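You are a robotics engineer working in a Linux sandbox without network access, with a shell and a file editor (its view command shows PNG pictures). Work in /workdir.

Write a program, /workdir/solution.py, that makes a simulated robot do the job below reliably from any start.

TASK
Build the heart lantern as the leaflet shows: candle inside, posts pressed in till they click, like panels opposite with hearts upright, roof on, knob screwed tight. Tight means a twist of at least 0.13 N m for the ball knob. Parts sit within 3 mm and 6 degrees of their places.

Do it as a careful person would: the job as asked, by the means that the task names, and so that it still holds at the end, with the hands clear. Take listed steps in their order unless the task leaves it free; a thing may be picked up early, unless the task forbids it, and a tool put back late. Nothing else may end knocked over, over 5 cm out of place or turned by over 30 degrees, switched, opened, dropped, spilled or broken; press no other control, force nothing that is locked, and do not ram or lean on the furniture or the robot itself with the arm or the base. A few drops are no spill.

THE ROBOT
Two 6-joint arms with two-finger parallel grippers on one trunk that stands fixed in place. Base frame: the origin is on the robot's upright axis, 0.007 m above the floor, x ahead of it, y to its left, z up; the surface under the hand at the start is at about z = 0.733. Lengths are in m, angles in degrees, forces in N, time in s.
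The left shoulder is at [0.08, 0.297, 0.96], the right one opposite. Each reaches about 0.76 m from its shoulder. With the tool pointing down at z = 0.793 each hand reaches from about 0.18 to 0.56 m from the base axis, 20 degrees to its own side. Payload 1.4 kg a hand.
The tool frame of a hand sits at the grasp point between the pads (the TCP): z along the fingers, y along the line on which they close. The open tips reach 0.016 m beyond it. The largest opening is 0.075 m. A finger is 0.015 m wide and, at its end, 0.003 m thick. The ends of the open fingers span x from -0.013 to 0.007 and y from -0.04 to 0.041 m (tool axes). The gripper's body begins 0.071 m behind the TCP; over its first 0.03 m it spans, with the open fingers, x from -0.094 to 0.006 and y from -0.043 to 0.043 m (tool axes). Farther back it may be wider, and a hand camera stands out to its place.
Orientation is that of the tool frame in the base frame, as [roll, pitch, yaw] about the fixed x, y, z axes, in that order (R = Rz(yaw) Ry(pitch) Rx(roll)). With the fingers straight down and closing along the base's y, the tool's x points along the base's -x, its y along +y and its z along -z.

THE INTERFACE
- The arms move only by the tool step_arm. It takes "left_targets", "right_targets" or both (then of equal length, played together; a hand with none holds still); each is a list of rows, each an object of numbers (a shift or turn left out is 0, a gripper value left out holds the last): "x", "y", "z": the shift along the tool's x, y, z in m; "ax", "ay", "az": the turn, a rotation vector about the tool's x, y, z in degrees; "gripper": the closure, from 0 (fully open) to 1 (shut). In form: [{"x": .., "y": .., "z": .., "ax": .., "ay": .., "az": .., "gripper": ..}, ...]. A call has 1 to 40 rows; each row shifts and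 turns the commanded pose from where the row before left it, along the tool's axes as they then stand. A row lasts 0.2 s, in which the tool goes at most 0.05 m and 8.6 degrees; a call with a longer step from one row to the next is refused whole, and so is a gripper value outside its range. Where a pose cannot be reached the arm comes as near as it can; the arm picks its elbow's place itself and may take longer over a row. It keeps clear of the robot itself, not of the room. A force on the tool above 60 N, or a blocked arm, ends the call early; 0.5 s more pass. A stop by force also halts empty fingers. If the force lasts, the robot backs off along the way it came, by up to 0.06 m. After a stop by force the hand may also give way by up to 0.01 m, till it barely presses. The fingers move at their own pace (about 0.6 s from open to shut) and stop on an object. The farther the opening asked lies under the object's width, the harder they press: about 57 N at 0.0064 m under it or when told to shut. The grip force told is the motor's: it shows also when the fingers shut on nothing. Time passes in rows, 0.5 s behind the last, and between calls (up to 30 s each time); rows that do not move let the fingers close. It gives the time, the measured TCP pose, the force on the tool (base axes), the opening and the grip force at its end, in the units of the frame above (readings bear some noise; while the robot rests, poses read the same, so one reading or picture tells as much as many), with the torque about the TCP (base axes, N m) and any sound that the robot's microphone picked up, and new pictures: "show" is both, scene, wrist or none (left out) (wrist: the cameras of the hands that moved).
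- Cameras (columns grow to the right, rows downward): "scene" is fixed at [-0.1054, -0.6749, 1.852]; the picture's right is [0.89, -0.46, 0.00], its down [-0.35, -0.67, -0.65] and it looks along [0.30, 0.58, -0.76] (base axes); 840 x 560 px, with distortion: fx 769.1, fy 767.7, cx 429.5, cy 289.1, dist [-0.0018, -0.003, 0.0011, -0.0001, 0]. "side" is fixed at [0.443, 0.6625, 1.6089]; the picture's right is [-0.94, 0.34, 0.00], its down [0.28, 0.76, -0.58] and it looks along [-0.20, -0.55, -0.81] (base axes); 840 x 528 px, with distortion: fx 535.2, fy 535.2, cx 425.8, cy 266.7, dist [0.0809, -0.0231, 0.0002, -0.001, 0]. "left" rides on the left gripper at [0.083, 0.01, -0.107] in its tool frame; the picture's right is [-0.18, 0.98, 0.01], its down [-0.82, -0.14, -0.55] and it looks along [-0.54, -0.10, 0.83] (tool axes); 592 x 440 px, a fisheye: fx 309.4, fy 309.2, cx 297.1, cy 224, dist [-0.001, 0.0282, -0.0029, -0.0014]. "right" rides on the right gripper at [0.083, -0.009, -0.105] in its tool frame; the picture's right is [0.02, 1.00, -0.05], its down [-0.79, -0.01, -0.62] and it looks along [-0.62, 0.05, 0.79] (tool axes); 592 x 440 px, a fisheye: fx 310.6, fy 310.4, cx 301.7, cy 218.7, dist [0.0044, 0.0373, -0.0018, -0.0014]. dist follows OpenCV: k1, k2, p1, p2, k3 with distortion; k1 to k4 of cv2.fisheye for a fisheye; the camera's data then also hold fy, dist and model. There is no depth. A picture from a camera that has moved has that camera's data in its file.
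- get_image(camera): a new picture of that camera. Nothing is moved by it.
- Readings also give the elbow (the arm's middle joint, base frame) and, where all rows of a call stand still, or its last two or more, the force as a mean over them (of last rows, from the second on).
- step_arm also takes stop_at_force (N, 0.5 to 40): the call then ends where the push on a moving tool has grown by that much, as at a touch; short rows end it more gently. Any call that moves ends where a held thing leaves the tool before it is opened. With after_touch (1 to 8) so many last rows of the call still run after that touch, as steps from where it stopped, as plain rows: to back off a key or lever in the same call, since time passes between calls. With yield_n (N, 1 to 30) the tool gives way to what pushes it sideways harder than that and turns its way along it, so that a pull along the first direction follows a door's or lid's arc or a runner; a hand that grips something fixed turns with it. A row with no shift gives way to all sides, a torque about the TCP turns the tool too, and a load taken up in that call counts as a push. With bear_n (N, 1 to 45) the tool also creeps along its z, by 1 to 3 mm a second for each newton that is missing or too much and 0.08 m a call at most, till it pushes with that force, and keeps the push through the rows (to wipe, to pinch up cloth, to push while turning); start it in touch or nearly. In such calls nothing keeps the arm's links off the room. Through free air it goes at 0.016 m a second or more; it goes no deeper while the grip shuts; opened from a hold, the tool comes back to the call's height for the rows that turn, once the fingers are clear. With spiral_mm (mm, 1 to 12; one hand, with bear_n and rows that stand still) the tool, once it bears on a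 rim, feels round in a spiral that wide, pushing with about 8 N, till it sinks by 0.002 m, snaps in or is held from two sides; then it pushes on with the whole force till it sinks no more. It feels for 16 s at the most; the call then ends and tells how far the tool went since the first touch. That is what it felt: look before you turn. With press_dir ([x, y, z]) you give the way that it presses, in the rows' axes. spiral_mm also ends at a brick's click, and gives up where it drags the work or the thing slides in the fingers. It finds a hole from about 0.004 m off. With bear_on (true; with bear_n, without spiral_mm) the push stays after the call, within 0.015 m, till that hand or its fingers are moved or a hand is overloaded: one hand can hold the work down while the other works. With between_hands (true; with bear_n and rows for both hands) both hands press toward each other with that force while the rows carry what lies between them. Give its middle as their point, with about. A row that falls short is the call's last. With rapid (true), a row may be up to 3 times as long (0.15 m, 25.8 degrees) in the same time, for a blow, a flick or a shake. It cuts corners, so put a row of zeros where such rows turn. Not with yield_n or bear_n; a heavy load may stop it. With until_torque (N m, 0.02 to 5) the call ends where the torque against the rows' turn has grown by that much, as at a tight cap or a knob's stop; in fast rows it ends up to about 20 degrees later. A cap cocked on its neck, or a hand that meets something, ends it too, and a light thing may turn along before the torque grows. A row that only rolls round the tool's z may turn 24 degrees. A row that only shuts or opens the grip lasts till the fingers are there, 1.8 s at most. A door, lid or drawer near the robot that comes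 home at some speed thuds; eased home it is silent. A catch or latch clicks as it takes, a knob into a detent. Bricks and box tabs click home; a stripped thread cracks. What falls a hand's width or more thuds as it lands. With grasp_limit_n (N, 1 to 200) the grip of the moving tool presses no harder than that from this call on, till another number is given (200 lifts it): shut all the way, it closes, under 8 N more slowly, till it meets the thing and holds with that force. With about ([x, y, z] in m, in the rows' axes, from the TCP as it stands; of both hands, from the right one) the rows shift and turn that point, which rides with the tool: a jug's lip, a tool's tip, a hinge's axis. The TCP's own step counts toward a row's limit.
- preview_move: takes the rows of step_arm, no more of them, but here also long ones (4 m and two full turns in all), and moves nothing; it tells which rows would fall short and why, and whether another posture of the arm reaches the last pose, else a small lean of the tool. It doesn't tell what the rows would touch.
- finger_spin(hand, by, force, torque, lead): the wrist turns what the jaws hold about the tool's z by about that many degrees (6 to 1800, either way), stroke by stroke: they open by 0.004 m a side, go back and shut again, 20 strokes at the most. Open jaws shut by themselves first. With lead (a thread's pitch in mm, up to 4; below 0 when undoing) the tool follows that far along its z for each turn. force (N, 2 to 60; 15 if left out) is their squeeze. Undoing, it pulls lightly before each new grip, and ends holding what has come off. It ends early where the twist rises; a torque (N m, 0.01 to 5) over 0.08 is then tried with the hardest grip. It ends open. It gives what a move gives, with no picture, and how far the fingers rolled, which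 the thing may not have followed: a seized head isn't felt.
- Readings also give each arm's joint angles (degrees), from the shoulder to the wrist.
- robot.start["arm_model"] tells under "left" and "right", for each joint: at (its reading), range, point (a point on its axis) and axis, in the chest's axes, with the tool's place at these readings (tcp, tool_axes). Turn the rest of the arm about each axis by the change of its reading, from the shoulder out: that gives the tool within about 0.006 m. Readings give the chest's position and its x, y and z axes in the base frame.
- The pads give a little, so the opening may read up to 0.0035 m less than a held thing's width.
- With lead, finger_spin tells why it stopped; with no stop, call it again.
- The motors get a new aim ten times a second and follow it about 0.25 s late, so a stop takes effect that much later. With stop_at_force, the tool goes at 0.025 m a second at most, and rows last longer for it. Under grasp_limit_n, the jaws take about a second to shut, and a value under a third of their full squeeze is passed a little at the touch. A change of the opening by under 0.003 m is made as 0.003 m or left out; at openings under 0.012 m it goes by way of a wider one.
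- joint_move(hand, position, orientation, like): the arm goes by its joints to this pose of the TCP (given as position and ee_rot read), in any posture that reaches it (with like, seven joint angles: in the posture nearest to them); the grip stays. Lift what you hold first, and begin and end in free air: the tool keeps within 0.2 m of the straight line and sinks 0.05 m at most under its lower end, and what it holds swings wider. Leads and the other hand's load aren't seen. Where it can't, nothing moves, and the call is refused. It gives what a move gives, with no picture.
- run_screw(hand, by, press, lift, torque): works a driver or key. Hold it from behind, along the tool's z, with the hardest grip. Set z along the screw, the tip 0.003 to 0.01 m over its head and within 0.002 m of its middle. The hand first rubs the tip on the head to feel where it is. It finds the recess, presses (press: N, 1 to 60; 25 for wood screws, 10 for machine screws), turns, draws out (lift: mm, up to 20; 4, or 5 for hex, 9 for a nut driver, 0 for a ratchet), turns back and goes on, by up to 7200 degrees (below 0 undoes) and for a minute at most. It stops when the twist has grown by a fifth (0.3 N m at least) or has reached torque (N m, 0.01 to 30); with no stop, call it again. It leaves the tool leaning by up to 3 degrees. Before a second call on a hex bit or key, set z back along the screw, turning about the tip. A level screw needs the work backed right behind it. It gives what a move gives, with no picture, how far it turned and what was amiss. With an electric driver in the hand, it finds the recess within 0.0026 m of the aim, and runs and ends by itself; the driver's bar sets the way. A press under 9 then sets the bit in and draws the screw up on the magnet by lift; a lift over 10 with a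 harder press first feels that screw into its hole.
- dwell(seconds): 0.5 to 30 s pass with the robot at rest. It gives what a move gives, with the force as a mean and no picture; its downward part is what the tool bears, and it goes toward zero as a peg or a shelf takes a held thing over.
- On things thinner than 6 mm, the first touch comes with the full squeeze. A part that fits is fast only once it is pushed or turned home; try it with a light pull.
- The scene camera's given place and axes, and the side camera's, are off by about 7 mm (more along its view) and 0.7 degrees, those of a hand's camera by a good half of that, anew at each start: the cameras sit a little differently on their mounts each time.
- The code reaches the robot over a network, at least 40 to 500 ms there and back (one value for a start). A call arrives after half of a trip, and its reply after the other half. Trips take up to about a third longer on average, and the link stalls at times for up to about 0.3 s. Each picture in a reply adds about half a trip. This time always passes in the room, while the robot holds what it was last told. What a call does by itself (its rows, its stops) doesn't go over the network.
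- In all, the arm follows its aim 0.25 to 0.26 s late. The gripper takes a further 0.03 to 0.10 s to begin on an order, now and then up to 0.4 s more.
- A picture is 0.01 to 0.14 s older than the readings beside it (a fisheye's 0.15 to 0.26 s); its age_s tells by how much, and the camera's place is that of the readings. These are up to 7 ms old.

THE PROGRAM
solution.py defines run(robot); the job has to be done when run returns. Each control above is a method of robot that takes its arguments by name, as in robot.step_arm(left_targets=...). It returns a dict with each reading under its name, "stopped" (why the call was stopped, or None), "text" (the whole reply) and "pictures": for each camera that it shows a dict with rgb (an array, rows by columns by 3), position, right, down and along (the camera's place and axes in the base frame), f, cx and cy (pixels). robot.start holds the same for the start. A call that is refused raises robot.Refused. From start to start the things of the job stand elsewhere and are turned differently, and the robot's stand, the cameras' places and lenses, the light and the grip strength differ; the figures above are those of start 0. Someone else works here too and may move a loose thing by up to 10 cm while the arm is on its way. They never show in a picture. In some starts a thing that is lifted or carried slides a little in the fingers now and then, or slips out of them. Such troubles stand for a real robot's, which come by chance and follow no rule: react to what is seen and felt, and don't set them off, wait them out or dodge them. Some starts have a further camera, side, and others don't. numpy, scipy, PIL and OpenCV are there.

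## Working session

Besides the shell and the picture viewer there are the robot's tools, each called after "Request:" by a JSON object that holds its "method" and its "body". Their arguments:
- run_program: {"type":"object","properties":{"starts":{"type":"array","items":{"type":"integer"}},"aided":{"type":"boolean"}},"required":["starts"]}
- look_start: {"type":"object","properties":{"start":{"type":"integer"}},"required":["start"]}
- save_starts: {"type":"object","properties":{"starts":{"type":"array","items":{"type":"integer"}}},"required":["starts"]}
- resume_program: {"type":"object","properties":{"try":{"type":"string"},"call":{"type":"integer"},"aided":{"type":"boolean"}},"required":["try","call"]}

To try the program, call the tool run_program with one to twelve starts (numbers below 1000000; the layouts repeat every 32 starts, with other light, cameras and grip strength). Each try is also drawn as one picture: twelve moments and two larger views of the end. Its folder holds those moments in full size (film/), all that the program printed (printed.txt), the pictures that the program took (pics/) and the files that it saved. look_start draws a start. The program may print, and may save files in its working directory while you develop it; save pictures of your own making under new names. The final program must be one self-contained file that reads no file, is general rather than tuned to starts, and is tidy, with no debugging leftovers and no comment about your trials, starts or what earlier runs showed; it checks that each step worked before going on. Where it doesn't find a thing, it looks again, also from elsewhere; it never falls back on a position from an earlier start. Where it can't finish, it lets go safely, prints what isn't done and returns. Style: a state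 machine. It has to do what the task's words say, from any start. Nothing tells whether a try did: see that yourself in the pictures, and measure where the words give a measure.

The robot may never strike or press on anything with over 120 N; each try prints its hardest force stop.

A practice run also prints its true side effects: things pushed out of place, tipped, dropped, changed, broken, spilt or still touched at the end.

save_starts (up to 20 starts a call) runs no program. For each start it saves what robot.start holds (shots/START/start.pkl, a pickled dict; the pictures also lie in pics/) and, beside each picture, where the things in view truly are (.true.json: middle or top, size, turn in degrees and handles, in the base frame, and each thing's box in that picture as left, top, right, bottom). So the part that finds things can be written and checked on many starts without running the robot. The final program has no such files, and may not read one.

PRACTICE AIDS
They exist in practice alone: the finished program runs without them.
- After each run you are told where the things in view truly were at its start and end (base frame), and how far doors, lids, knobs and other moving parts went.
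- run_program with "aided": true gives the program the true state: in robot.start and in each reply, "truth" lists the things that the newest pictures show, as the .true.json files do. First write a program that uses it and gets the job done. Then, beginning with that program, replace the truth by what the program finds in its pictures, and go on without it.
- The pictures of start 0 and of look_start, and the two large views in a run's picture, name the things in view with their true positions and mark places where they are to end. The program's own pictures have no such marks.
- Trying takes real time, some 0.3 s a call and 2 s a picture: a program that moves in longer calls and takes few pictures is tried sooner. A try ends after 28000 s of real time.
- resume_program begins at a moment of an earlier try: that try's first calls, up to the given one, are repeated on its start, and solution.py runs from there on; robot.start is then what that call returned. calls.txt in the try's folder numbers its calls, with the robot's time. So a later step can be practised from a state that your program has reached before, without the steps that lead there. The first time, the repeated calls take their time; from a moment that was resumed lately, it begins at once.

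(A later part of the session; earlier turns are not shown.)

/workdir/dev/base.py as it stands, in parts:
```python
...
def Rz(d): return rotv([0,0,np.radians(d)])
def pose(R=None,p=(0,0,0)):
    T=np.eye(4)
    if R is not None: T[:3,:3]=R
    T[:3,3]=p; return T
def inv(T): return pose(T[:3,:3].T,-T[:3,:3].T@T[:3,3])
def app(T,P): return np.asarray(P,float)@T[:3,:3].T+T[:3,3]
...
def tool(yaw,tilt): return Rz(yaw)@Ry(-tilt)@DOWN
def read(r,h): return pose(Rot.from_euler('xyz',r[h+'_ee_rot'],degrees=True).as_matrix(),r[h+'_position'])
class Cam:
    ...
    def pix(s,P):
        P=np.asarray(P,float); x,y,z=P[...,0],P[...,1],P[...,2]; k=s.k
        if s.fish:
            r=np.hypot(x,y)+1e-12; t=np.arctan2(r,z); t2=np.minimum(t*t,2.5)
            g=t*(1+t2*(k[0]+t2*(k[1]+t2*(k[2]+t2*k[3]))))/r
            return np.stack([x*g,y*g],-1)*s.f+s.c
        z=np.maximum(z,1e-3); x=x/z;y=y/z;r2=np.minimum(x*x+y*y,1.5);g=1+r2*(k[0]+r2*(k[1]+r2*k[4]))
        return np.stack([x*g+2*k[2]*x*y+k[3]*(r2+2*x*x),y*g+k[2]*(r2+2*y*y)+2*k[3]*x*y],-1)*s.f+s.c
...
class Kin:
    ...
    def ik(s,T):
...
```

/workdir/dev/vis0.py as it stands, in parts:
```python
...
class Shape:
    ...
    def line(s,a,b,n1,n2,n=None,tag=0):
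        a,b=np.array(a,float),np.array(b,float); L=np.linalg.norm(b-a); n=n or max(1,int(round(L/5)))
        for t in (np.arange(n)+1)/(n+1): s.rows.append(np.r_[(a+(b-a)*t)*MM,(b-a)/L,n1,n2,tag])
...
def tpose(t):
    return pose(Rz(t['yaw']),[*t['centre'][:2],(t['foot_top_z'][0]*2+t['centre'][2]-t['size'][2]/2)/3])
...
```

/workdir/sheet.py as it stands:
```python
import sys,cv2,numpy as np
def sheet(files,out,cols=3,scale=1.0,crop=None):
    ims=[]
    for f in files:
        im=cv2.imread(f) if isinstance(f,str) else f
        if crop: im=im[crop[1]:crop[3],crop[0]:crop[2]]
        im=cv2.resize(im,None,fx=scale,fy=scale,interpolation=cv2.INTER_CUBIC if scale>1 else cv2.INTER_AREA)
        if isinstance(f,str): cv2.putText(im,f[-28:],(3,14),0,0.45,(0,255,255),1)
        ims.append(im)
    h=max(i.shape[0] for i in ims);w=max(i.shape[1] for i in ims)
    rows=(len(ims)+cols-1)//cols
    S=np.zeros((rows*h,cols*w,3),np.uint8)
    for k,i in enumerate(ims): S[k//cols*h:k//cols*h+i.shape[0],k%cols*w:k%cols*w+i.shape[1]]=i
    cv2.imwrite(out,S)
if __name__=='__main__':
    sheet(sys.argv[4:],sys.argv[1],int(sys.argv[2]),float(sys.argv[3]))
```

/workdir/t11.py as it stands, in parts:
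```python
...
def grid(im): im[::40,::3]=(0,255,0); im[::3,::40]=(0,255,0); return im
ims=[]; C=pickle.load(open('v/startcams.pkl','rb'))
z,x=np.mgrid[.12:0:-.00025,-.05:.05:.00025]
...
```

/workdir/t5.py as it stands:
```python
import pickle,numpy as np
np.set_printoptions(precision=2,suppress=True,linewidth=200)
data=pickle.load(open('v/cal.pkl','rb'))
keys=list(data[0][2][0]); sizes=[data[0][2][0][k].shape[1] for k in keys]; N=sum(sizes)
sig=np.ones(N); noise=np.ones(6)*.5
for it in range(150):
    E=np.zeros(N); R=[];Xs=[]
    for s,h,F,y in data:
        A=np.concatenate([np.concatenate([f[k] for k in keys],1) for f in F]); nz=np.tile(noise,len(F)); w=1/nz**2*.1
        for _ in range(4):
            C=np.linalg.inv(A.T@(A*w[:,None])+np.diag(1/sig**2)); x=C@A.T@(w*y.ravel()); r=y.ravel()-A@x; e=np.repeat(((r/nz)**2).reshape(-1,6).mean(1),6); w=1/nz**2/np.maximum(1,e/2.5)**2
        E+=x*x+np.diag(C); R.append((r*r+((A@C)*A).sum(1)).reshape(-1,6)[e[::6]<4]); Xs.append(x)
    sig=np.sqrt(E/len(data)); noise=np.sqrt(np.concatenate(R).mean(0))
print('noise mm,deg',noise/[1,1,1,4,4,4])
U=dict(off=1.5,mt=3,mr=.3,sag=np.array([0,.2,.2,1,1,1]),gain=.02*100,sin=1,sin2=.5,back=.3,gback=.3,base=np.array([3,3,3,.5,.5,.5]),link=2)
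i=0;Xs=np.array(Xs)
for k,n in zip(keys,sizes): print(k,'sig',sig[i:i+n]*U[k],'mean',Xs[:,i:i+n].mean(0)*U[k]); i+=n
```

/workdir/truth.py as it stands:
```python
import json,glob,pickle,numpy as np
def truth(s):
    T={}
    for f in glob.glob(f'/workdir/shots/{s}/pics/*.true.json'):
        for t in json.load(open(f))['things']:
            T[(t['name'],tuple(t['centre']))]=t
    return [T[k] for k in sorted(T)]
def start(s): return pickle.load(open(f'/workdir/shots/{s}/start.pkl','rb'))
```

View /workdir/v/lay.png

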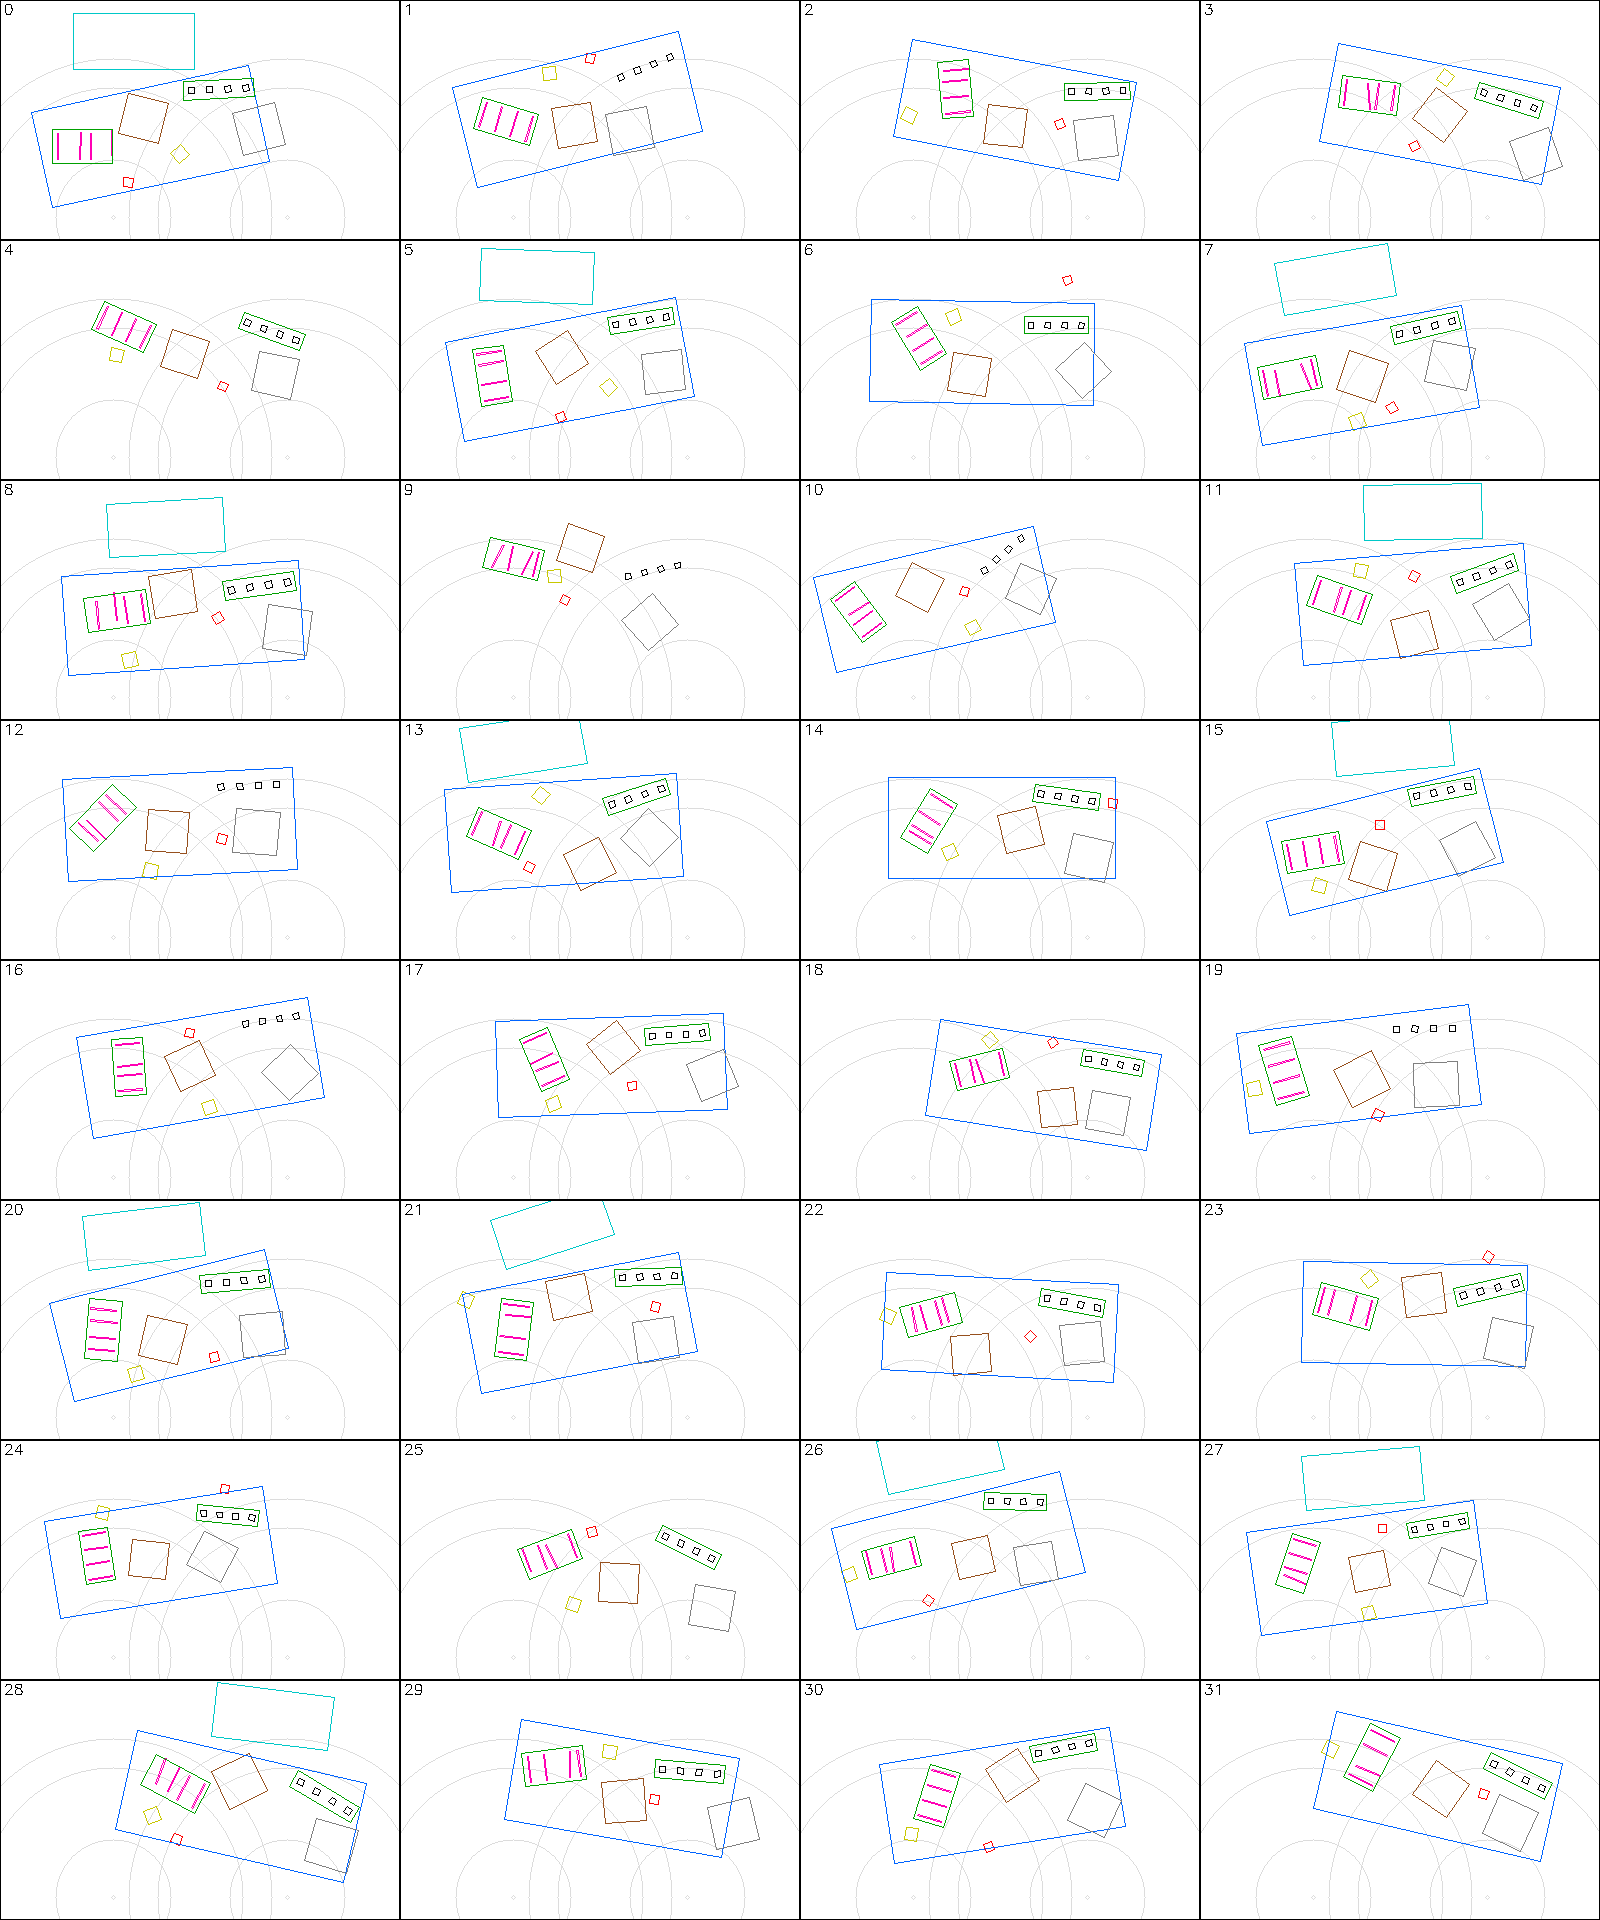

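View /workdir/v/a.png

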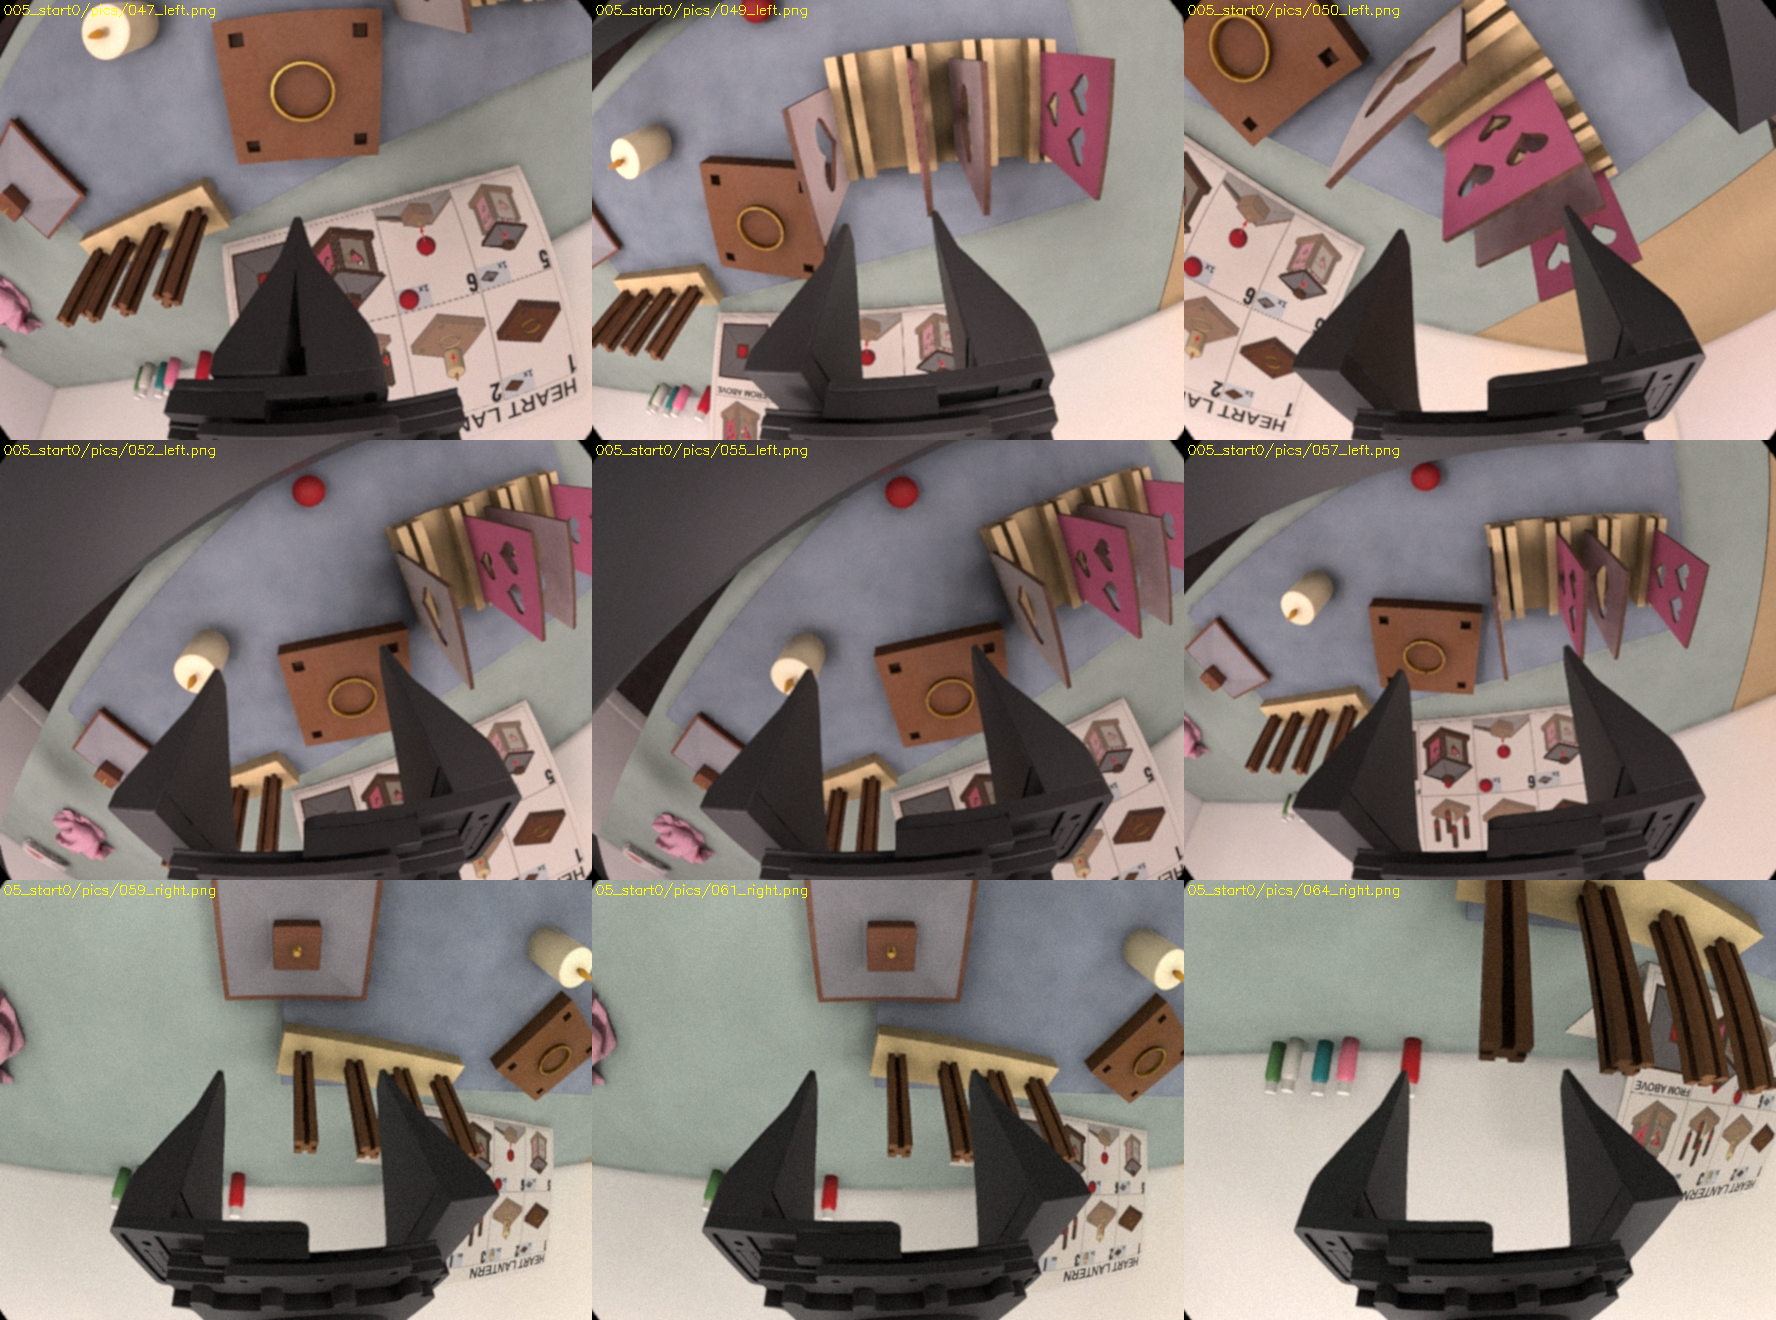

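```bash
cd /workdir && cat > t12.py <<'E'
import sys; sys.path.insert(0,'/workdir/dev')
from vis0 import *
from truth import *
d=start(0); K={h:Kin(d['arm_model'][h],np.array(d['chest position'])) for h in('left','right')}
print(K['left'].lim,K['left'].q0)
tilts=np.arange(-60,66,5)
G=np.array([[pose(tool(y,t),[0,0,.105]) for t in tilts] for y in(0,180)])
def marg(h,T,ups):
    return np.min([K[h].ik(pose(None,[0,0,u])@T@G)[1].min(-1) for u in ups],0).max(0)
def rng(m):
    t=tilts[m>2]; return f'{t.min():3d}..{t.max():2d}' if len(t) else f'  ({m.max():3.0f})'
for s in range(32):
    tr=truth(s); B=tpose([t for t in tr if t['name']=='lantern base'][0])
    slots=[B@pose(Rz(90*k))@pose(None,[0,.05,.024]) for k in range(4)]
    P=[tpose(t) for t in tr if t['name']=='lantern panel']
    print(f'{s:2d} r={np.hypot(*(B[:2,3]-[.06,.3])):.2f},{np.hypot(*(B[:2,3]-[.06,-.3])):.2f}','L',*[rng(marg('left',T,(0,.125))) for T in slots],'|R',*[rng(marg('right',T,(0,.125))) for T in slots],'|pick',*[rng(marg('left',T,(0,.03))) for T in P])
E
python3 t12.py
```

```text
[[-148.  173.]
 [ -88.  118.]
 [   2.  175.]
 [ -88.   88.]
 [   2.  178.]
 [-118.  118.]] [  9.72   4.94 102.79  72.14  89.7    9.78]
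 0 r=0.36,0.60 L -45..40   5..65   (  0)   5..65 |R  40..65 -60..65  50..65   (-76) |pick -30..55 -25..65 -30..60 -30..55
 1 r=0.38,0.50 L  15..65  15..65   5..65   0..65 |R  20..65  40..65  35..65  20..65 |pick -20..65 -20..65 -20..65 -15..65
 2 r=0.45,0.42 L -50..65  15..65  15..65  25..65 |R  20..65  25..65  10..65  10..65 |pick -60..65 -60..65 -60..65 -60..65
 3 r=0.56,0.39 L   (-82)  35..65   (-13)  40..65 |R  10..65 -60..65   5..65 -60..65 |pick  10..65   5..65   5..65   0..65
 4 r=0.44,0.50 L  20..65   (  1)  15..65 -60..65 |R -60..65  30..65 -60..65  25..65 |pick   0..65   0..65   5..65  10..65
 5 r=0.38,0.55 L  15..65 -60..65   5..65 -60..65 |R   (-50)  40..65 -60..65  30..65 |pick -60..45 -60..50 -60..50 -60..55
 6 r=0.35,0.50 L   5..65 -60..65   0..65 -60..65 |R -60..65  30..65 -60..65  20..65 |pick -50..65 -60..65 -60..65 -60..65
 7 r=0.33,0.51 L   0..65 -60..60   0..65 -60..60 |R   (-26)  25..65 -60..65  25..65 |pick -25..60 -25..65 -30..60 -25..60
 8 r=0.41,0.53 L -55..65   5..65   5..65  20..65 |R  55..65  40..65  30..65  25..65 |pick -25..60 -20..65 -20..65 -20..65
 9 r=0.57,0.63 L  35..65   (-116)  35..65   (-24) |R  55..65  65..65   (-35)  50..65 |pick   5..65   5..65   5..65  10..65
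10 r=0.38,0.69 L   5..65 -60..65  10..65 -60..65 |R   (-132)  65..65   (-227)  60..65 |pick -60..50 -60..55 -60..50 -60..60
11 r=0.41,0.33 L  10..65 -60..65  10..65 -60..65 |R -60..65   0..65 -60..65  -5..65 |pick -15..65 -15..65 -15..65 -15..65
12 r=0.41,0.55 L  15..65 -60..65  10..65 -60..65 |R  35..65  50..65  60..65  30..65 |pick -15..65 -15..65  -5..65   0..65
13 r=0.37,0.42 L   5..65 -60..65   5..65 -60..65 |R -60..65  10..65 -60..65  15..65 |pick -20..65 -20..65 -15..65 -10..65
14 r=0.53,0.44 L -60..65  35..65 -50..65  25..65 |R  10..65 -60..65  15..65 -60..65 |pick -60..65 -60..65 -60..65 -60..65
15 r=0.32,0.46 L -60..65   0..65 -60..65   5..65 |R  20..65   (-15)  20..65 -60..65 |pick -20..60 -20..60 -20..65 -20..65
16 r=0.47,0.51 L -60..65  30..65 -60..65  15..65 |R  25..65   (-21)  30..65 -60..65 |pick -60..65 -60..65 -60..65 -60..65
17 r=0.57,0.52 L  40..65   ( -8)  35..65   (-81) |R   (-54)  25..65   ( -1)  25..65 |pick -20..65 -15..65 -10..65 -60..65
18 r=0.55,0.26 L  30..65   (-40)  40..65 -60..65 |R -60..55  -5..55 -60..60  -5..65 |pick -15..65 -10..65  -5..65  10..65
19 r=0.38,0.55 L   5..65 -60..65  10..65 -60..65 |R -60..65  30..65   (-14)  40..65 |pick -60..45 -60..50 -55..55 -40..40
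20 r=0.32,0.51 L   5..65 -60..65   0..65 -60..65 |R -60..65  30..65   ( -7)  25..65 |pick -60..55 -60..60 -60..60 -60..65
21 r=0.46,0.58 L  10..65  25..65 -55..65  10..65 |R  40..65  35..65   ( -4)  50..65 |pick -60..45 -60..55 -60..50 -60..60
22 r=0.30,0.46 L -60..65 -60..65 -60..65   0..65 |R -55..65  25..65 -60..65  15..65 |pick -15..65 -15..65 -15..65 -10..65
23 r=0.57,0.47 L  35..65  35..65  65..65  55..65 |R  25..65 -60..65  20..65 -60..-60 |pick  -5..65  -5..65  -5..65  -5..65
24 r=0.36,0.58 L   5..65 -60..60   5..65 -60..50 |R   (-22)  35..65 -55..65  50..65 |pick -60..45 -60..50 -60..50 -50..50
25 r=0.45,0.35 L  10..65  10..65 -50..65  20..65 |R -55..65  -5..65  -5..65 -45..65 |pick -20..65 -20..65 -20..65  -5..65
26 r=0.40,0.52 L   5..65  15..65  15..65   5..65 |R  25..65  25..65 -40..65  40..65 |pick -15..65 -15..65 -15..65 -15..65
27 r=0.36,0.50 L -50..65   0..65   0..65   5..65 |R  40..65  35..65  20..65  20..65 |pick -60..65 -60..65 -60..65 -60..65
28 r=0.59,0.43 L  40..65   (-89)  45..65   ( -5) |R -35..20  15..65   (-19)  15..65 |pick   5..65   0..65   5..65   5..65
29 r=0.51,0.40 L  35..65  25..65  25..65 -50..65 |R -60..65  15..65 -60..65  10..65 |pick   0..65   5..65  10..65  15..65
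30 r=0.54,0.49 L -60..65  30..65   (-46)  35..65 |R  25..65   (-10)  25..65   (-61) |pick -60..50 -60..55 -60..55 -60..60
31 r=0.58,0.41 L  40..65   (-86)  35..65   ( -9) |R -60..65  15..65 -60..65   5..65 |pick -60..60 -40..40   (-26)   (-80)
```

```bash
cd /workdir && export OMP_NUM_THREADS=1 OPENBLAS_NUM_THREADS=1
python3 t3.py; python3 - <<'E'
import pickle
log=pickle.load(open('/workdir/runs/005_start0/log.pkl','rb'))
print(log[47][1]); print(log[47][2]['text']); print({k:v for k,v in log[47][2]['pictures']['left'].items() if k!='rgb'}); print(log[0][2]['arm_model']['right'])
E
```

```text
[] [1.2  0.54 0.88 1.06 1.54 1.14 1.12 0.92 1.13 1.01]
['sag'] [1.08 0.35 0.87 0.99 1.49 1.24 1.1  0.97 0.91 1.15]
['gain'] [1.13 0.36 0.79 1.15 1.64 1.24 1.08 0.95 0.88 0.98]
['sin'] [1.12 0.33 0.77 1.14 1.53 1.16 1.04 0.94 0.87 0.9 ]
['sin2'] [1.   0.32 0.82 1.1  1.31 1.13 1.02 0.93 0.82 0.92]
['back'] [1.04 0.54 0.79 1.18 1.13 1.14 1.01 0.88 1.03 1.05]
['gback'] [1.1  0.54 0.91 0.97 1.39 1.12 0.95 0.85 1.16 1.11]
['base'] [0.44 0.31 0.43 0.58 0.63 0.61 0.58 0.65 0.5  0.51]
['link'] [1.   0.57 0.92 0.95 1.18 1.15 0.89 0.94 0.97 1.05]
['sag', 'gain'] [1.04 0.31 0.8  1.14 1.42 1.23 1.17 0.97 0.89 1.06]
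['sag', 'base'] [0.35 0.31 0.41 0.45 0.52 0.48 0.42 0.39 0.41 0.31]
['sag', 'sin'] [1.   0.27 0.78 1.19 1.31 1.21 1.05 0.92 0.82 0.94]
['sag', 'gain', 'back', 'gback'] [1.04 0.26 0.61 1.23 1.17 0.87 0.87 0.84 0.78 0.96]
['sag', 'gain', 'back', 'gback', 'base', 'link', 'sin'] [0.24 0.25 0.22 0.34 0.41 0.28 0.31 0.24 0.23 0.19]
{'right_targets': [{'x': -0.013864637519013012, 'y': 0.03432891855068776, 'z': 0.0018589004653168928, 'ax': -0.24345377624734768, 'ay': -1.7043911205002942, 'az': -1.6705219686137671}, {'x': -0.014795651767317952, 'y': 0.033901932521996136, 'z': 0.002430224966461725, 'ax': -0.24345377624734768, 'ay': -1.7043911205002942, 'az': -1.6705219686137671}, {'x': -0.01569641411212952, 'y': 0.033445756987740716, 'z': 0.0030269220126832863, 'ax': -0.24345377624734768, 'ay': -1.7043911205002942, 'az': -1.6705219686137671}, {'x': -0.016565345719474878, 'y': 0.032961191521122035, 'z': 0.0036479457281485272, 'ax': -0.24345377624734768, 'ay': -1.7043911205002942, 'az': -1.6705219686137671}, {'x': -0.017400923547511105, 'y': 0.03244908545651254, 'z': 0.004292207597839437, 'ax': -0.24345377624734768, 'ay': -1.7043911205002942, 'az': -1.6705219686137671}, {'x': -0.018201683016075276, 'y': 0.031910336400763795, 'z': 0.004958578375475864, 'ax': -0.24345377624734768, 'ay': -1.7043911205002942, 'az': -1.6705219686137671}, {'x': 0.0}, {'x': 0.0}], 'show': 'wrist'}
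time_s: 70.6
left_position: [0.2505, 0.2989, 0.9977]
left_ee_rot: [179.7, 9.9, 179.8]
left_wrist_force: [-0.1, 0.1, -0.7]
left_mean force: [0.27, -0.39, -0.87]
left_moment: [0.0, -0.02, 0.01]
left_finger_gap: 0.075
left_finger_force: 0.0
left_joint angles: [0.5, -17.2, 0.0, 114.2, 73.1, 90.4, 0.3]
left_elbow: [0.002, 0.3008, 1.2118]
right_position: [0.379, -0.1973, 0.9509]
right_ee_rot: [179.7, 9.9, -170.0]
right_wrist_force: [-1.8, -0.9, -0.1]
right_mean force: [-2.75, -1.35, -1.27]
right_moment: [0.04, -0.01, -0.01]
right_finger_gap: 0.075
right_finger_force: 0.0
right_joint angles: [17.3, 14.4, 0.0, 94.0, 61.8, 90.9, 7.3]
right_elbow: [0.1419, -0.2739, 1.216]
right joints allow a turn about the tool's z of: [110.0, -130.0]
chest position: [-0.0001, 0.0001, 0.9599]
chest axes: [[1.0, 0.0, 0.0], [0.0, 1.0, 0.0], [0.0, 0.0, 1.0]]Traceback (most recent call last):
  File "<stdin>", line 3, in <module>
KeyError: 'left'
```

```bash
cd /workdir && export OMP_NUM_THREADS=1 OPENBLAS_NUM_THREADS=1 && python3 t5.py; python3 - <<'E'
import pickle
log=pickle.load(open('/workdir/runs/005_start0/log.pkl','rb'))
print({k:v for k,v in log[47][2]['pictures']['right'].items() if k!='rgb'}); print(log[0][2]['arm_model']['right'])
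E
cat > t13.py <<'E'
import sys; sys.path.insert(0,'/workdir/dev')
from vis0 import *
from truth import *
from sheet import sheet
C=pickle.load(open('v/startcams.pkl','rb'))
# space carving of the hand in its tool frame: share of views where the voxel is dark
g=np.mgrid[-.13:.15:.004,-.09:.09:.004,-.26:.03:.004].transpose(1,2,3,0); acc=0;n=0
for (s,c),(T,q) in C.items():
    if c not in('scene','side') or T is None or q<.3: continue
    d=start(s); cam=Cam(d['pictures'][c]); L=cam.rgb.astype(np.float32); dark=((L.max(2)<95)&(L.max(2)-L.min(2)<22)).astype(np.float32)
    for h in('left','right'):
        Tw,qw=C.get((s,h),(None,0))
        if Tw is None or qw<.4: continue
        H=Tw@inv(Cam(d['pictures'][h]).T)@read(d,h); uv=cam.pix(app(inv(T)@H,g)).astype(np.float32).reshape(g.shape[0],-1,2)
        acc=acc+cv2.remap(dark,uv,None,cv2.INTER_LINEAR); n=n+cv2.remap(dark*0+1,uv,None,cv2.INTER_LINEAR)
V=(acc/(n+1)).reshape(g.shape[:3]); print(n.max())
ims=[]
for M,o in((V.max(1).T,(-130,-260)),(V.max(0).T,(-90,-260)),(V[:,:,35:].max(2).T,(-130,-90))):
    im=cv2.applyColorMap(cv2.resize(np.clip((M-.4)*425,0,255).astype(np.uint8),None,fx=8,fy=8),cv2.COLORMAP_INFERNO)
    for v in range(-260,160,20):
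        for ax in(0,1):
            p=(v-o[ax])*2+4; cv2.line(im,*[((p,0),(p,999)),((0,p),(999,p))][ax],(0,160,0) if v else (255,255,0),1); cv2.putText(im,str(v),[(p,10),(0,p)][ax],0,.35,(255,255,255))
    ims.append(cv2.copyMakeBorder(im,0,590-im.shape[0],0,570-im.shape[1],0))
cv2.imwrite('v/a.png',np.hstack(ims))
E
python3 t13.py
```

```text
noise mm,deg [0.35 0.44 0.38 0.05 0.08 0.06]
off sig [0.24 0.33 0.47 1.71 0.99 1.8 ] mean [-0.07  0.19  0.21  0.19 -0.35 -0.6 ]
mt sig [2.99 1.81 2.61] mean [-1.71  0.75 -1.12]
mr sig [0.16 0.19 1.24] mean [-0.04 -0.   -0.35]
sag sig [0.   0.05 0.01 0.47 0.49 0.66] mean [0.   0.04 0.   0.44 0.23 0.05]
gain sig [0.1  0.06 0.02 0.04 0.08 0.01] mean [ 0.02  0.   -0.   -0.   -0.01 -0.  ]
sin sig [0.03 0.04 0.02 0.03 0.06 0.   0.03 0.04 0.01 0.09 0.06 0.01] mean [ 0.    0.   -0.   -0.    0.   -0.   -0.    0.    0.    0.02  0.01  0.  ]
sin2 sig [0.04 0.02 0.01 0.09 0.17 0.   0.01 0.01 0.01 0.01 0.02 0.04] mean [ 0.01  0.    0.    0.03  0.12 -0.   -0.    0.    0.    0.   -0.    0.01]
back sig [0.12 0.01 0.   0.   0.03 0.03] mean [-0.12 -0.    0.   -0.   -0.02 -0.02]
gback sig [0.3  0.02 0.27 0.12 0.08 0.02] mean [0.   0.   0.07 0.04 0.05 0.  ]
base sig [7.98 1.45 2.57 0.11 1.01 0.23] mean [ 2.65 -0.48 -1.43 -0.01 -0.94  0.01]
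link sig [0.3  0.59 0.21] mean [-0.05  0.22  0.01]
{'position': array([ 0.2832, -0.2243,  1.0403]), 'right': array([-0.2041,  0.9778,  0.047 ]), 'down': array([0.6617, 0.1025, 0.7427]), 'along': array([ 0.7215,  0.1827, -0.668 ]), 'f': 310.6, 'cx': 301.7, 'cy': 218.7, 'fy': 310.4, 'dist': array([ 0.0044,  0.0373, -0.0018, -0.0014]), 'model': 'fisheye', 'age_s': 0.172}
{'at': [-20.28, 6.08, 0.0, 101.91, 71.93, 90.66, -20.15], 'range': [[-148.0, 173.0], [-88.0, 118.0], [0.0, 0.0], [2.0, 175.0], [-88.0, 88.0], [2.0, 178.0], [-118.0, 118.0]], 'point': [[0.06, -0.3, -0.0409], [0.0788, -0.3069, 0.0], [0.0788, -0.3069, 0.0], [0.105, -0.3166, 0.2625], [0.341, -0.4038, 0.2439], [0.3781, -0.4175, 0.1699], [0.3409, -0.4043, 0.1346]], 'axis': [[0.0, 0.0, 1.0], [0.3466, 0.938, 0.0], [0.0, 0.0, 0.0], [0.3466, 0.938, 0.0], [0.3466, 0.938, 0.0], [-0.938, 0.3466, -0.0013], [-0.0028, -0.0113, -0.9999]], 'slides': [False, False, False, False, False, False, False], 'tcp': [0.2966, -0.4056, 0.0037], 'tool_axes': [[-1.0, 0.0024, 0.0027], [0.0023, 0.9999, -0.0113], [-0.0028, -0.0113, -0.9999]]}
198.0
```

View /workdir/v/a.png

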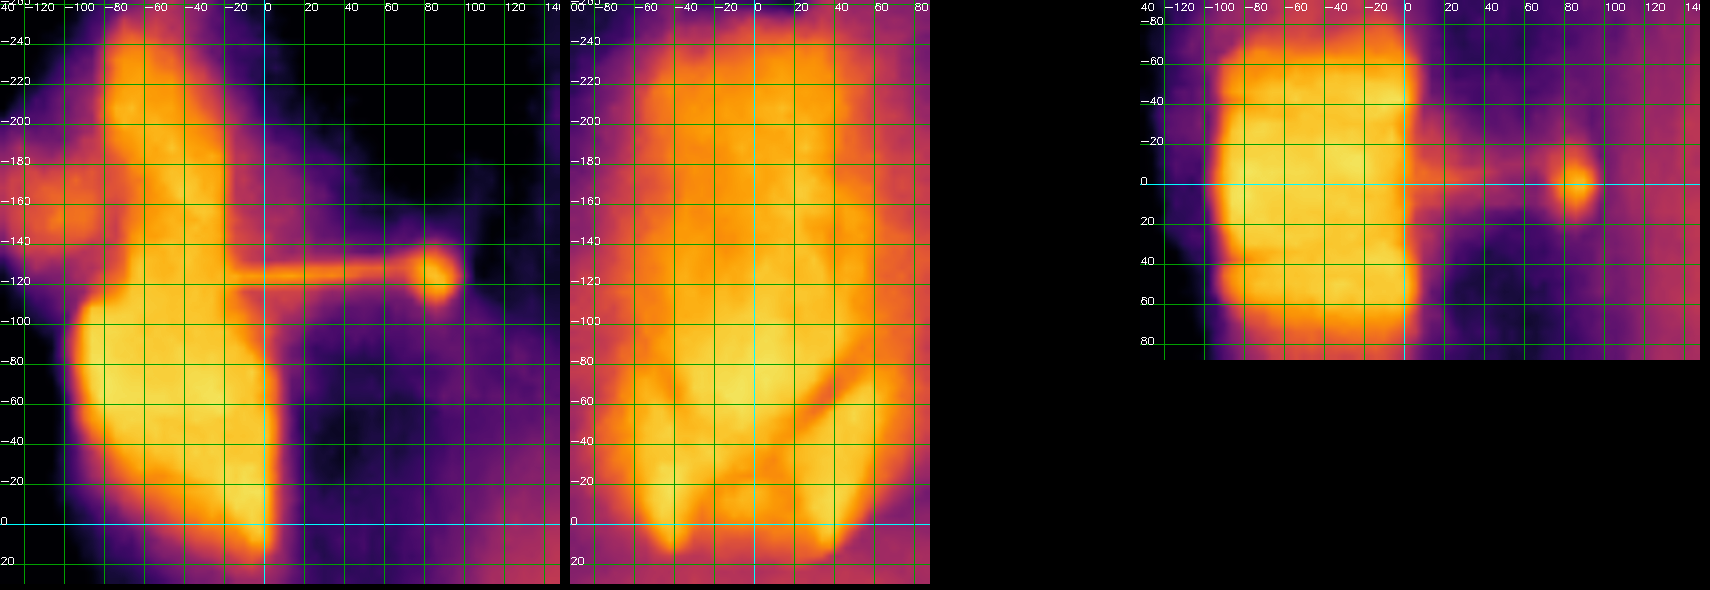

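```bash
cd /workdir && df -h . | tail -1 && du -sh runs && mkdir -p src && cat > src/00_head.py <<'E'
"""Builds the heart lantern: candle, four posts, four panels, roof and ball knob.

The hand cameras survey the table. Edge models of the parts are fitted to their
pictures, which also measures how far the soft arms lie from their readings.
A state machine (class Job) then fetches each part, lines it up by sight, puts
it in by feel and looks whether it sits before it goes on to the next.

Lengths are in m, joint angles in degrees and rotation vectors in radians.
A pose is a 4 x 4 matrix; most functions also take stacks of poses.
"""
import itertools

import cv2
import numpy as np
from scipy.linalg import block_diag
from scipy.spatial.transform import Rotation

MM = 0.001
DEG = np.pi / 180
X, Y, Z = np.eye(3)
RANDOM = np.random.default_rng(0)


class Setback(Exception):
    """A step did not work; the text says what was seen or felt."""
E
cat > src/10_geometry.py <<'E'
# ---------------------------------------------------------------- geometry

def length(vectors):
    return np.sqrt(np.einsum("...i,...i", vectors, vectors))


def unit(vectors):
    vectors = np.asarray(vectors)
    return vectors / (length(vectors)[..., None] + 1e-12)


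def pose(place=(0, 0, 0), turn=(0, 0, 0)):
    """The pose with this origin and this rotation vector."""
    place, turn = np.asarray(place, float), np.array(turn, float)
    result = np.zeros(np.broadcast_shapes(place.shape, turn.shape)[:-1] + (4, 4))
    result[..., :3, :3] = Rotation.from_rotvec(turn.reshape(-1, 3)).as_matrix().reshape(turn.shape + (3,))
    result[..., :3, 3] = place
    result[..., 3, 3] = 1
    return result


def turned(axis, degrees):
    return pose(turn=np.multiply.outer(np.multiply(degrees, DEG), axis))


def raised(frame, height):
    return pose(np.multiply.outer(height, Z)) @ frame


def inverse(frame):
    return np.linalg.inv(frame)


def rotate(frame, vectors):
    return vectors @ np.swapaxes(frame[..., :3, :3], -1, -2)


def carry(frame, points):
    """Points (rows) of a frame, seen from that frame's parent."""
    return rotate(frame, points) + frame[..., None, :3, 3]


def nudged(frame, step):
    """The frame shifted by step[:3] and turned about its origin by step[3:], both in its parent's axes."""
    result = pose(turn=step[..., 3:]) @ frame
    result[..., :3, 3] = frame[..., :3, 3] + step[..., :3]
    return result


def offset(start, end):
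    """The step that nudges start to end."""
    turn = end[..., :3, :3] @ np.swapaxes(start[..., :3, :3], -1, -2)
    shift = end[..., :3, 3] - start[..., :3, 3]
    vector = Rotation.from_matrix(turn.reshape(-1, 3, 3)).as_rotvec()
    return np.concatenate([shift, vector.reshape(shift.shape)], -1)


def lever(pivot):
    """The matrix that makes a step about the origin out of a step about the pivot."""
    matrix = np.eye(6)
    matrix[:3, 3:] = np.cross(np.eye(3), pivot)
    return matrix


def spread(shift_mm, turn_degrees, pivot=(0, 0, 0)):
    """The matrix that makes likely steps out of six standard normal numbers."""
    return lever(pivot) * np.r_[np.ones(3) * shift_mm * MM, np.ones(3) * turn_degrees * DEG]


def pointing(yaw, tilt):
    """A tool that points down, leans by tilt toward the heading yaw, and closes level."""
    return turned(Z, yaw) @ turned(Y, 180 - np.asarray(tilt))


def heading(frame):
    return np.arctan2(frame[..., 1, 0], frame[..., 0, 0]) / DEG


def lean(frame):
    return np.arccos(np.clip(frame[..., 2, 2], -1, 1)) / DEG


def grid(*axes):
    """All combinations of the given values, one to a row."""
    return np.stack(np.meshgrid(*axes, indexing="ij"), -1).reshape(-1, len(axes)).astype(float)


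class Box:
    """A solid that hides things and is in the way; pad rounds it off outward."""

    def __init__(self, frame, low, high, pad=0.0):
        self.frame = frame @ pose(np.add(low, high) / 2)
        self.inward = inverse(self.frame)
        self.half = np.abs(np.subtract(high, low)) / 2
        self.pad = pad

    def distance(self, points):
        outside = np.abs(carry(self.inward, points)) - self.half
        return length(np.maximum(outside, 0)) + np.minimum(outside.max(-1), 0) - self.pad

    def depth(self, eye, rays):
        """How far each ray from the eye runs before it meets the box."""
        origin, rays = carry(self.inward, eye[None]).T, self.inward[:3, :3] @ rays.T + 1e-9
        wall = np.sign(rays) * (self.half[:, None] - 0.2 * MM)
        enter, leave = ((-wall - origin) / rays).max(0), ((wall - origin) / rays).min(0)
        return np.where((enter < leave) & (enter > 0), enter, np.inf)


def free_depth(boxes, eye, rays):
    return np.min([box.depth(eye, rays) for box in boxes], 0)
E
cat > src/20_arm.py <<'E'
# ---------------------------------------------------------------- arms

FULL_GAP = 0.075
# A finger's cross sections in tool axes (mm): z, far edge x, near edge x, thickness.
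FINGER = np.array([(14.5, -7.5, 6, 3), (7, -13.5, 6, 4), (-2, -20.5, 6.5, 5.5), (-12, -27, 7, 7.5),
                   (-24, -35, 8, 12), (-38, -44, 9, 17), (-54, -54, 10, 22), (-68, -63, 11, 23)])
# Balls that fill the gripper's body and motor (mm): x, y, z, radius.
BODY = np.r_[grid((-72, -44, -16), (-21, 21), (-92,), (25,)), grid((-84, -44, -4), (-33, 0, 33), (-81, -102), (13,)),
             grid((-44,), (0,), (-135, -170), (32,))]
LINK_RADIUS = 0.048
# What is unknown about an arm: each joint's zero and gain, the wrist's sag and slack under
# load, the shoulder's pose and the tool's pose.
ERROR_MEAN = np.r_[np.zeros(12), 0.4, 0.3, 0.2, 0.04, 0.04, 0, 0, 0, 0, 0, -0.9 * DEG, np.zeros(7)]
ERROR_SIZE = np.r_[0.4, 0.5, 0.7, 2, 1.5, 2, np.full(6, 0.08), np.full(3, 0.4), np.full(3, 0.1),
                   np.diag(spread((8, 2.5, 3), (0.2, 0.5, 0.3))), np.diag(spread(2, (0.3, 0.3, 1.3)))]
JOINT_PLAY = np.array([0.12, 0.05, 0.06, 0.1, 0.1, 0.1])


class Arm:
    """One arm: its kinematics, its bulk, its camera, and how it stands now."""

    def __init__(self, name, start):
        model, joints, chest = start["arm_model"][name], [0, 1, 3, 4, 5, 6], np.array(start["chest position"])
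        self.name = name
        self.side = 1 if name == "left" else -1
        self.rest = np.array(model["at"])[joints]
        self.limits = np.array(model["range"])[joints]
        self.pivots = np.array(model["point"])[joints] + chest
        self.axes = unit(np.array(model["axis"])[joints])
        self.tool = pose(model["tcp"] + chest, Rotation.from_matrix(np.transpose(model["tool_axes"])).as_rotvec())
        along = np.linalg.lstsq(self.axes[4:].T, self.pivots[5] - self.pivots[4], rcond=None)[0]
        self.pivots[4:] = self.pivots[4] + along[0] * self.axes[4]
        self.pivots[0, 2] = self.pivots[1, 2]
        self.wrist = carry(inverse(self.tool), self.pivots[4:5])[0]
        self.lengths = length(np.diff(self.pivots[:5], axis=0))
        plain = self.plain_angles(self.tool)[0]
        self.signs = np.sign(self.plain_angles(self.forward(self.rest + 1))[0] - plain)
        self.zeros = self.rest - self.signs * plain
        self.read(start)
        self.command = self.reading
        camera = start["pictures"][name]
        view = Rotation.from_matrix(np.transpose([camera["right"], camera["down"], camera["along"]]))
        self.mount = inverse(self.reading) @ pose(camera["position"], view.as_rotvec())
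        self.lens = Lens(camera)
        self.play = np.zeros(6)

    def read(self, reply):
        turn = Rotation.from_euler("xyz", reply[self.name + "_ee_rot"], degrees=True)
        self.reading = pose(reply[self.name + "_position"], turn.as_rotvec())
        self.angles = self.solve(self.reading)[0]
        self.gap = reply[self.name + "_finger_gap"]
        self.force = np.array(reply[self.name + "_wrist_force"])
        self.torque = np.array(reply[self.name + "_moment"])

    def links(self, angles):
        """How each link has moved from the rest posture."""
        turns = pose(self.pivots, self.axes * (angles - self.rest)[..., None] * DEG) @ pose(-self.pivots)
        return list(itertools.accumulate(np.moveaxis(turns, -3, 0), np.matmul))

    def forward(self, angles):
        return self.links(angles)[-1] @ self.tool

    def plain_angles(self, tool):
        """The joint angles counted from the upright, and how far the wrist lies out of reach."""
        shoulder, upper, fore, hand = self.lengths
        wrist = tool[..., :3, :3] @ self.wrist + tool[..., :3, 3] - self.pivots[0]
        swing = np.arctan2(wrist[..., 1], wrist[..., 0])
        cos, sin = np.cos(swing)[..., None], np.sin(swing)[..., None]
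        outward = tool[..., 0, :3] * cos + tool[..., 1, :3] * sin
        across = tool[..., 1, :3] * cos - tool[..., 0, :3] * sin
        pitch = np.arctan2(outward[..., 2], -tool[..., 2, 2])
        out = length(wrist[..., :2]) - shoulder - hand * np.sin(pitch)
        up = wrist[..., 2] + hand * np.cos(pitch)
        span = np.hypot(out, up)
        bend = np.arccos(np.clip((span ** 2 - upper ** 2 - fore ** 2) / (2 * upper * fore), -1, 1))
        lift = np.arctan2(out, up) - np.arctan2(fore * np.sin(bend), upper + fore * np.cos(bend))
        angles = [swing, lift, bend, np.pi - pitch - lift - bend, np.arcsin(np.clip(across[..., 2], -1, 1)),
                  np.arctan2(across[..., 0], across[..., 1])]
        return np.stack(angles, -1) / DEG, np.maximum(span - upper - fore, 0)

    def solve(self, tool):
        """The joint angles for a tool pose, and how many degrees they keep from their limits."""
        plain, beyond = self.plain_angles(tool)
        angles = plain * self.signs + self.zeros
        room = np.minimum(angles - self.limits[:, 0], self.limits[:, 1] - angles)
        room[..., 2] -= 15 + beyond / MM
        return angles, room.min(-1)

    def true_pose(self, angles, errors, play=0.0):
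        """Where the tool is when the joints read these angles."""
        links = self.links(angles)
        weight = carry(links[-1] @ self.tool, np.array([[-0.042, 0, -0.12]]))
        load = np.concatenate([9.8 * np.cross(weight - carry(links[j], self.pivots[j:j + 1]),
                                              rotate(links[j], self.axes[j:j + 1]))[..., 2] for j in (3, 4, 5)], -1)
        zero, gain, sag, slack, stand, mount = np.split(errors, [6, 12, 15, 18, 24], -1)
        bent = angles + play + zero + gain * (angles - self.rest) / 50
        bent[..., 3:] += sag * load + slack * np.tanh(load / 0.03)
        shoulder = nudged(pose(self.pivots[0]), stand) @ pose(-self.pivots[0])
        return shoulder @ self.forward(bent) @ pose(mount[..., :3], mount[..., 3:])

    def hand_balls(self, gap):
        """Balls (x, y, z, radius in tool axes) that fill the fingers, the body and the camera."""
        balls = [(x, side * (gap / MM + thick) / 2, z, thick / 2) for z, far, near, thick in FINGER
                 for x in np.linspace(far + thick / 2, near - thick / 2, 4) for side in (1, -1)]
        camera = self.mount[:3, 3] / MM + (2, 0, -16)
        rod = np.linspace((-5, 0, -125, 9), (*camera, 9), 5)
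        return np.r_[balls, BODY, rod, [(*camera, 23)]] * MM

    def link_centres(self, angles):
        """Points along the upper arm, the forearm and the wrist."""
        links = self.links(angles)
        return np.concatenate([carry(links[j], np.linspace(self.pivots[j + 1], self.pivots[j], count, endpoint=False))
                               for j, count in ((1, 3), (2, 5), (3, 1))], -2)

    def boxes(self, angles, tool, gap, pad=0.0):
        solids = [((-95, -44, -113), (7, 44, -70)), ((-72, -28, -190), (-16, 28, -113))]
        for (z, far, near, thick), end in zip(FINGER[1::2], np.r_[16, FINGER[1::2, 0]]):
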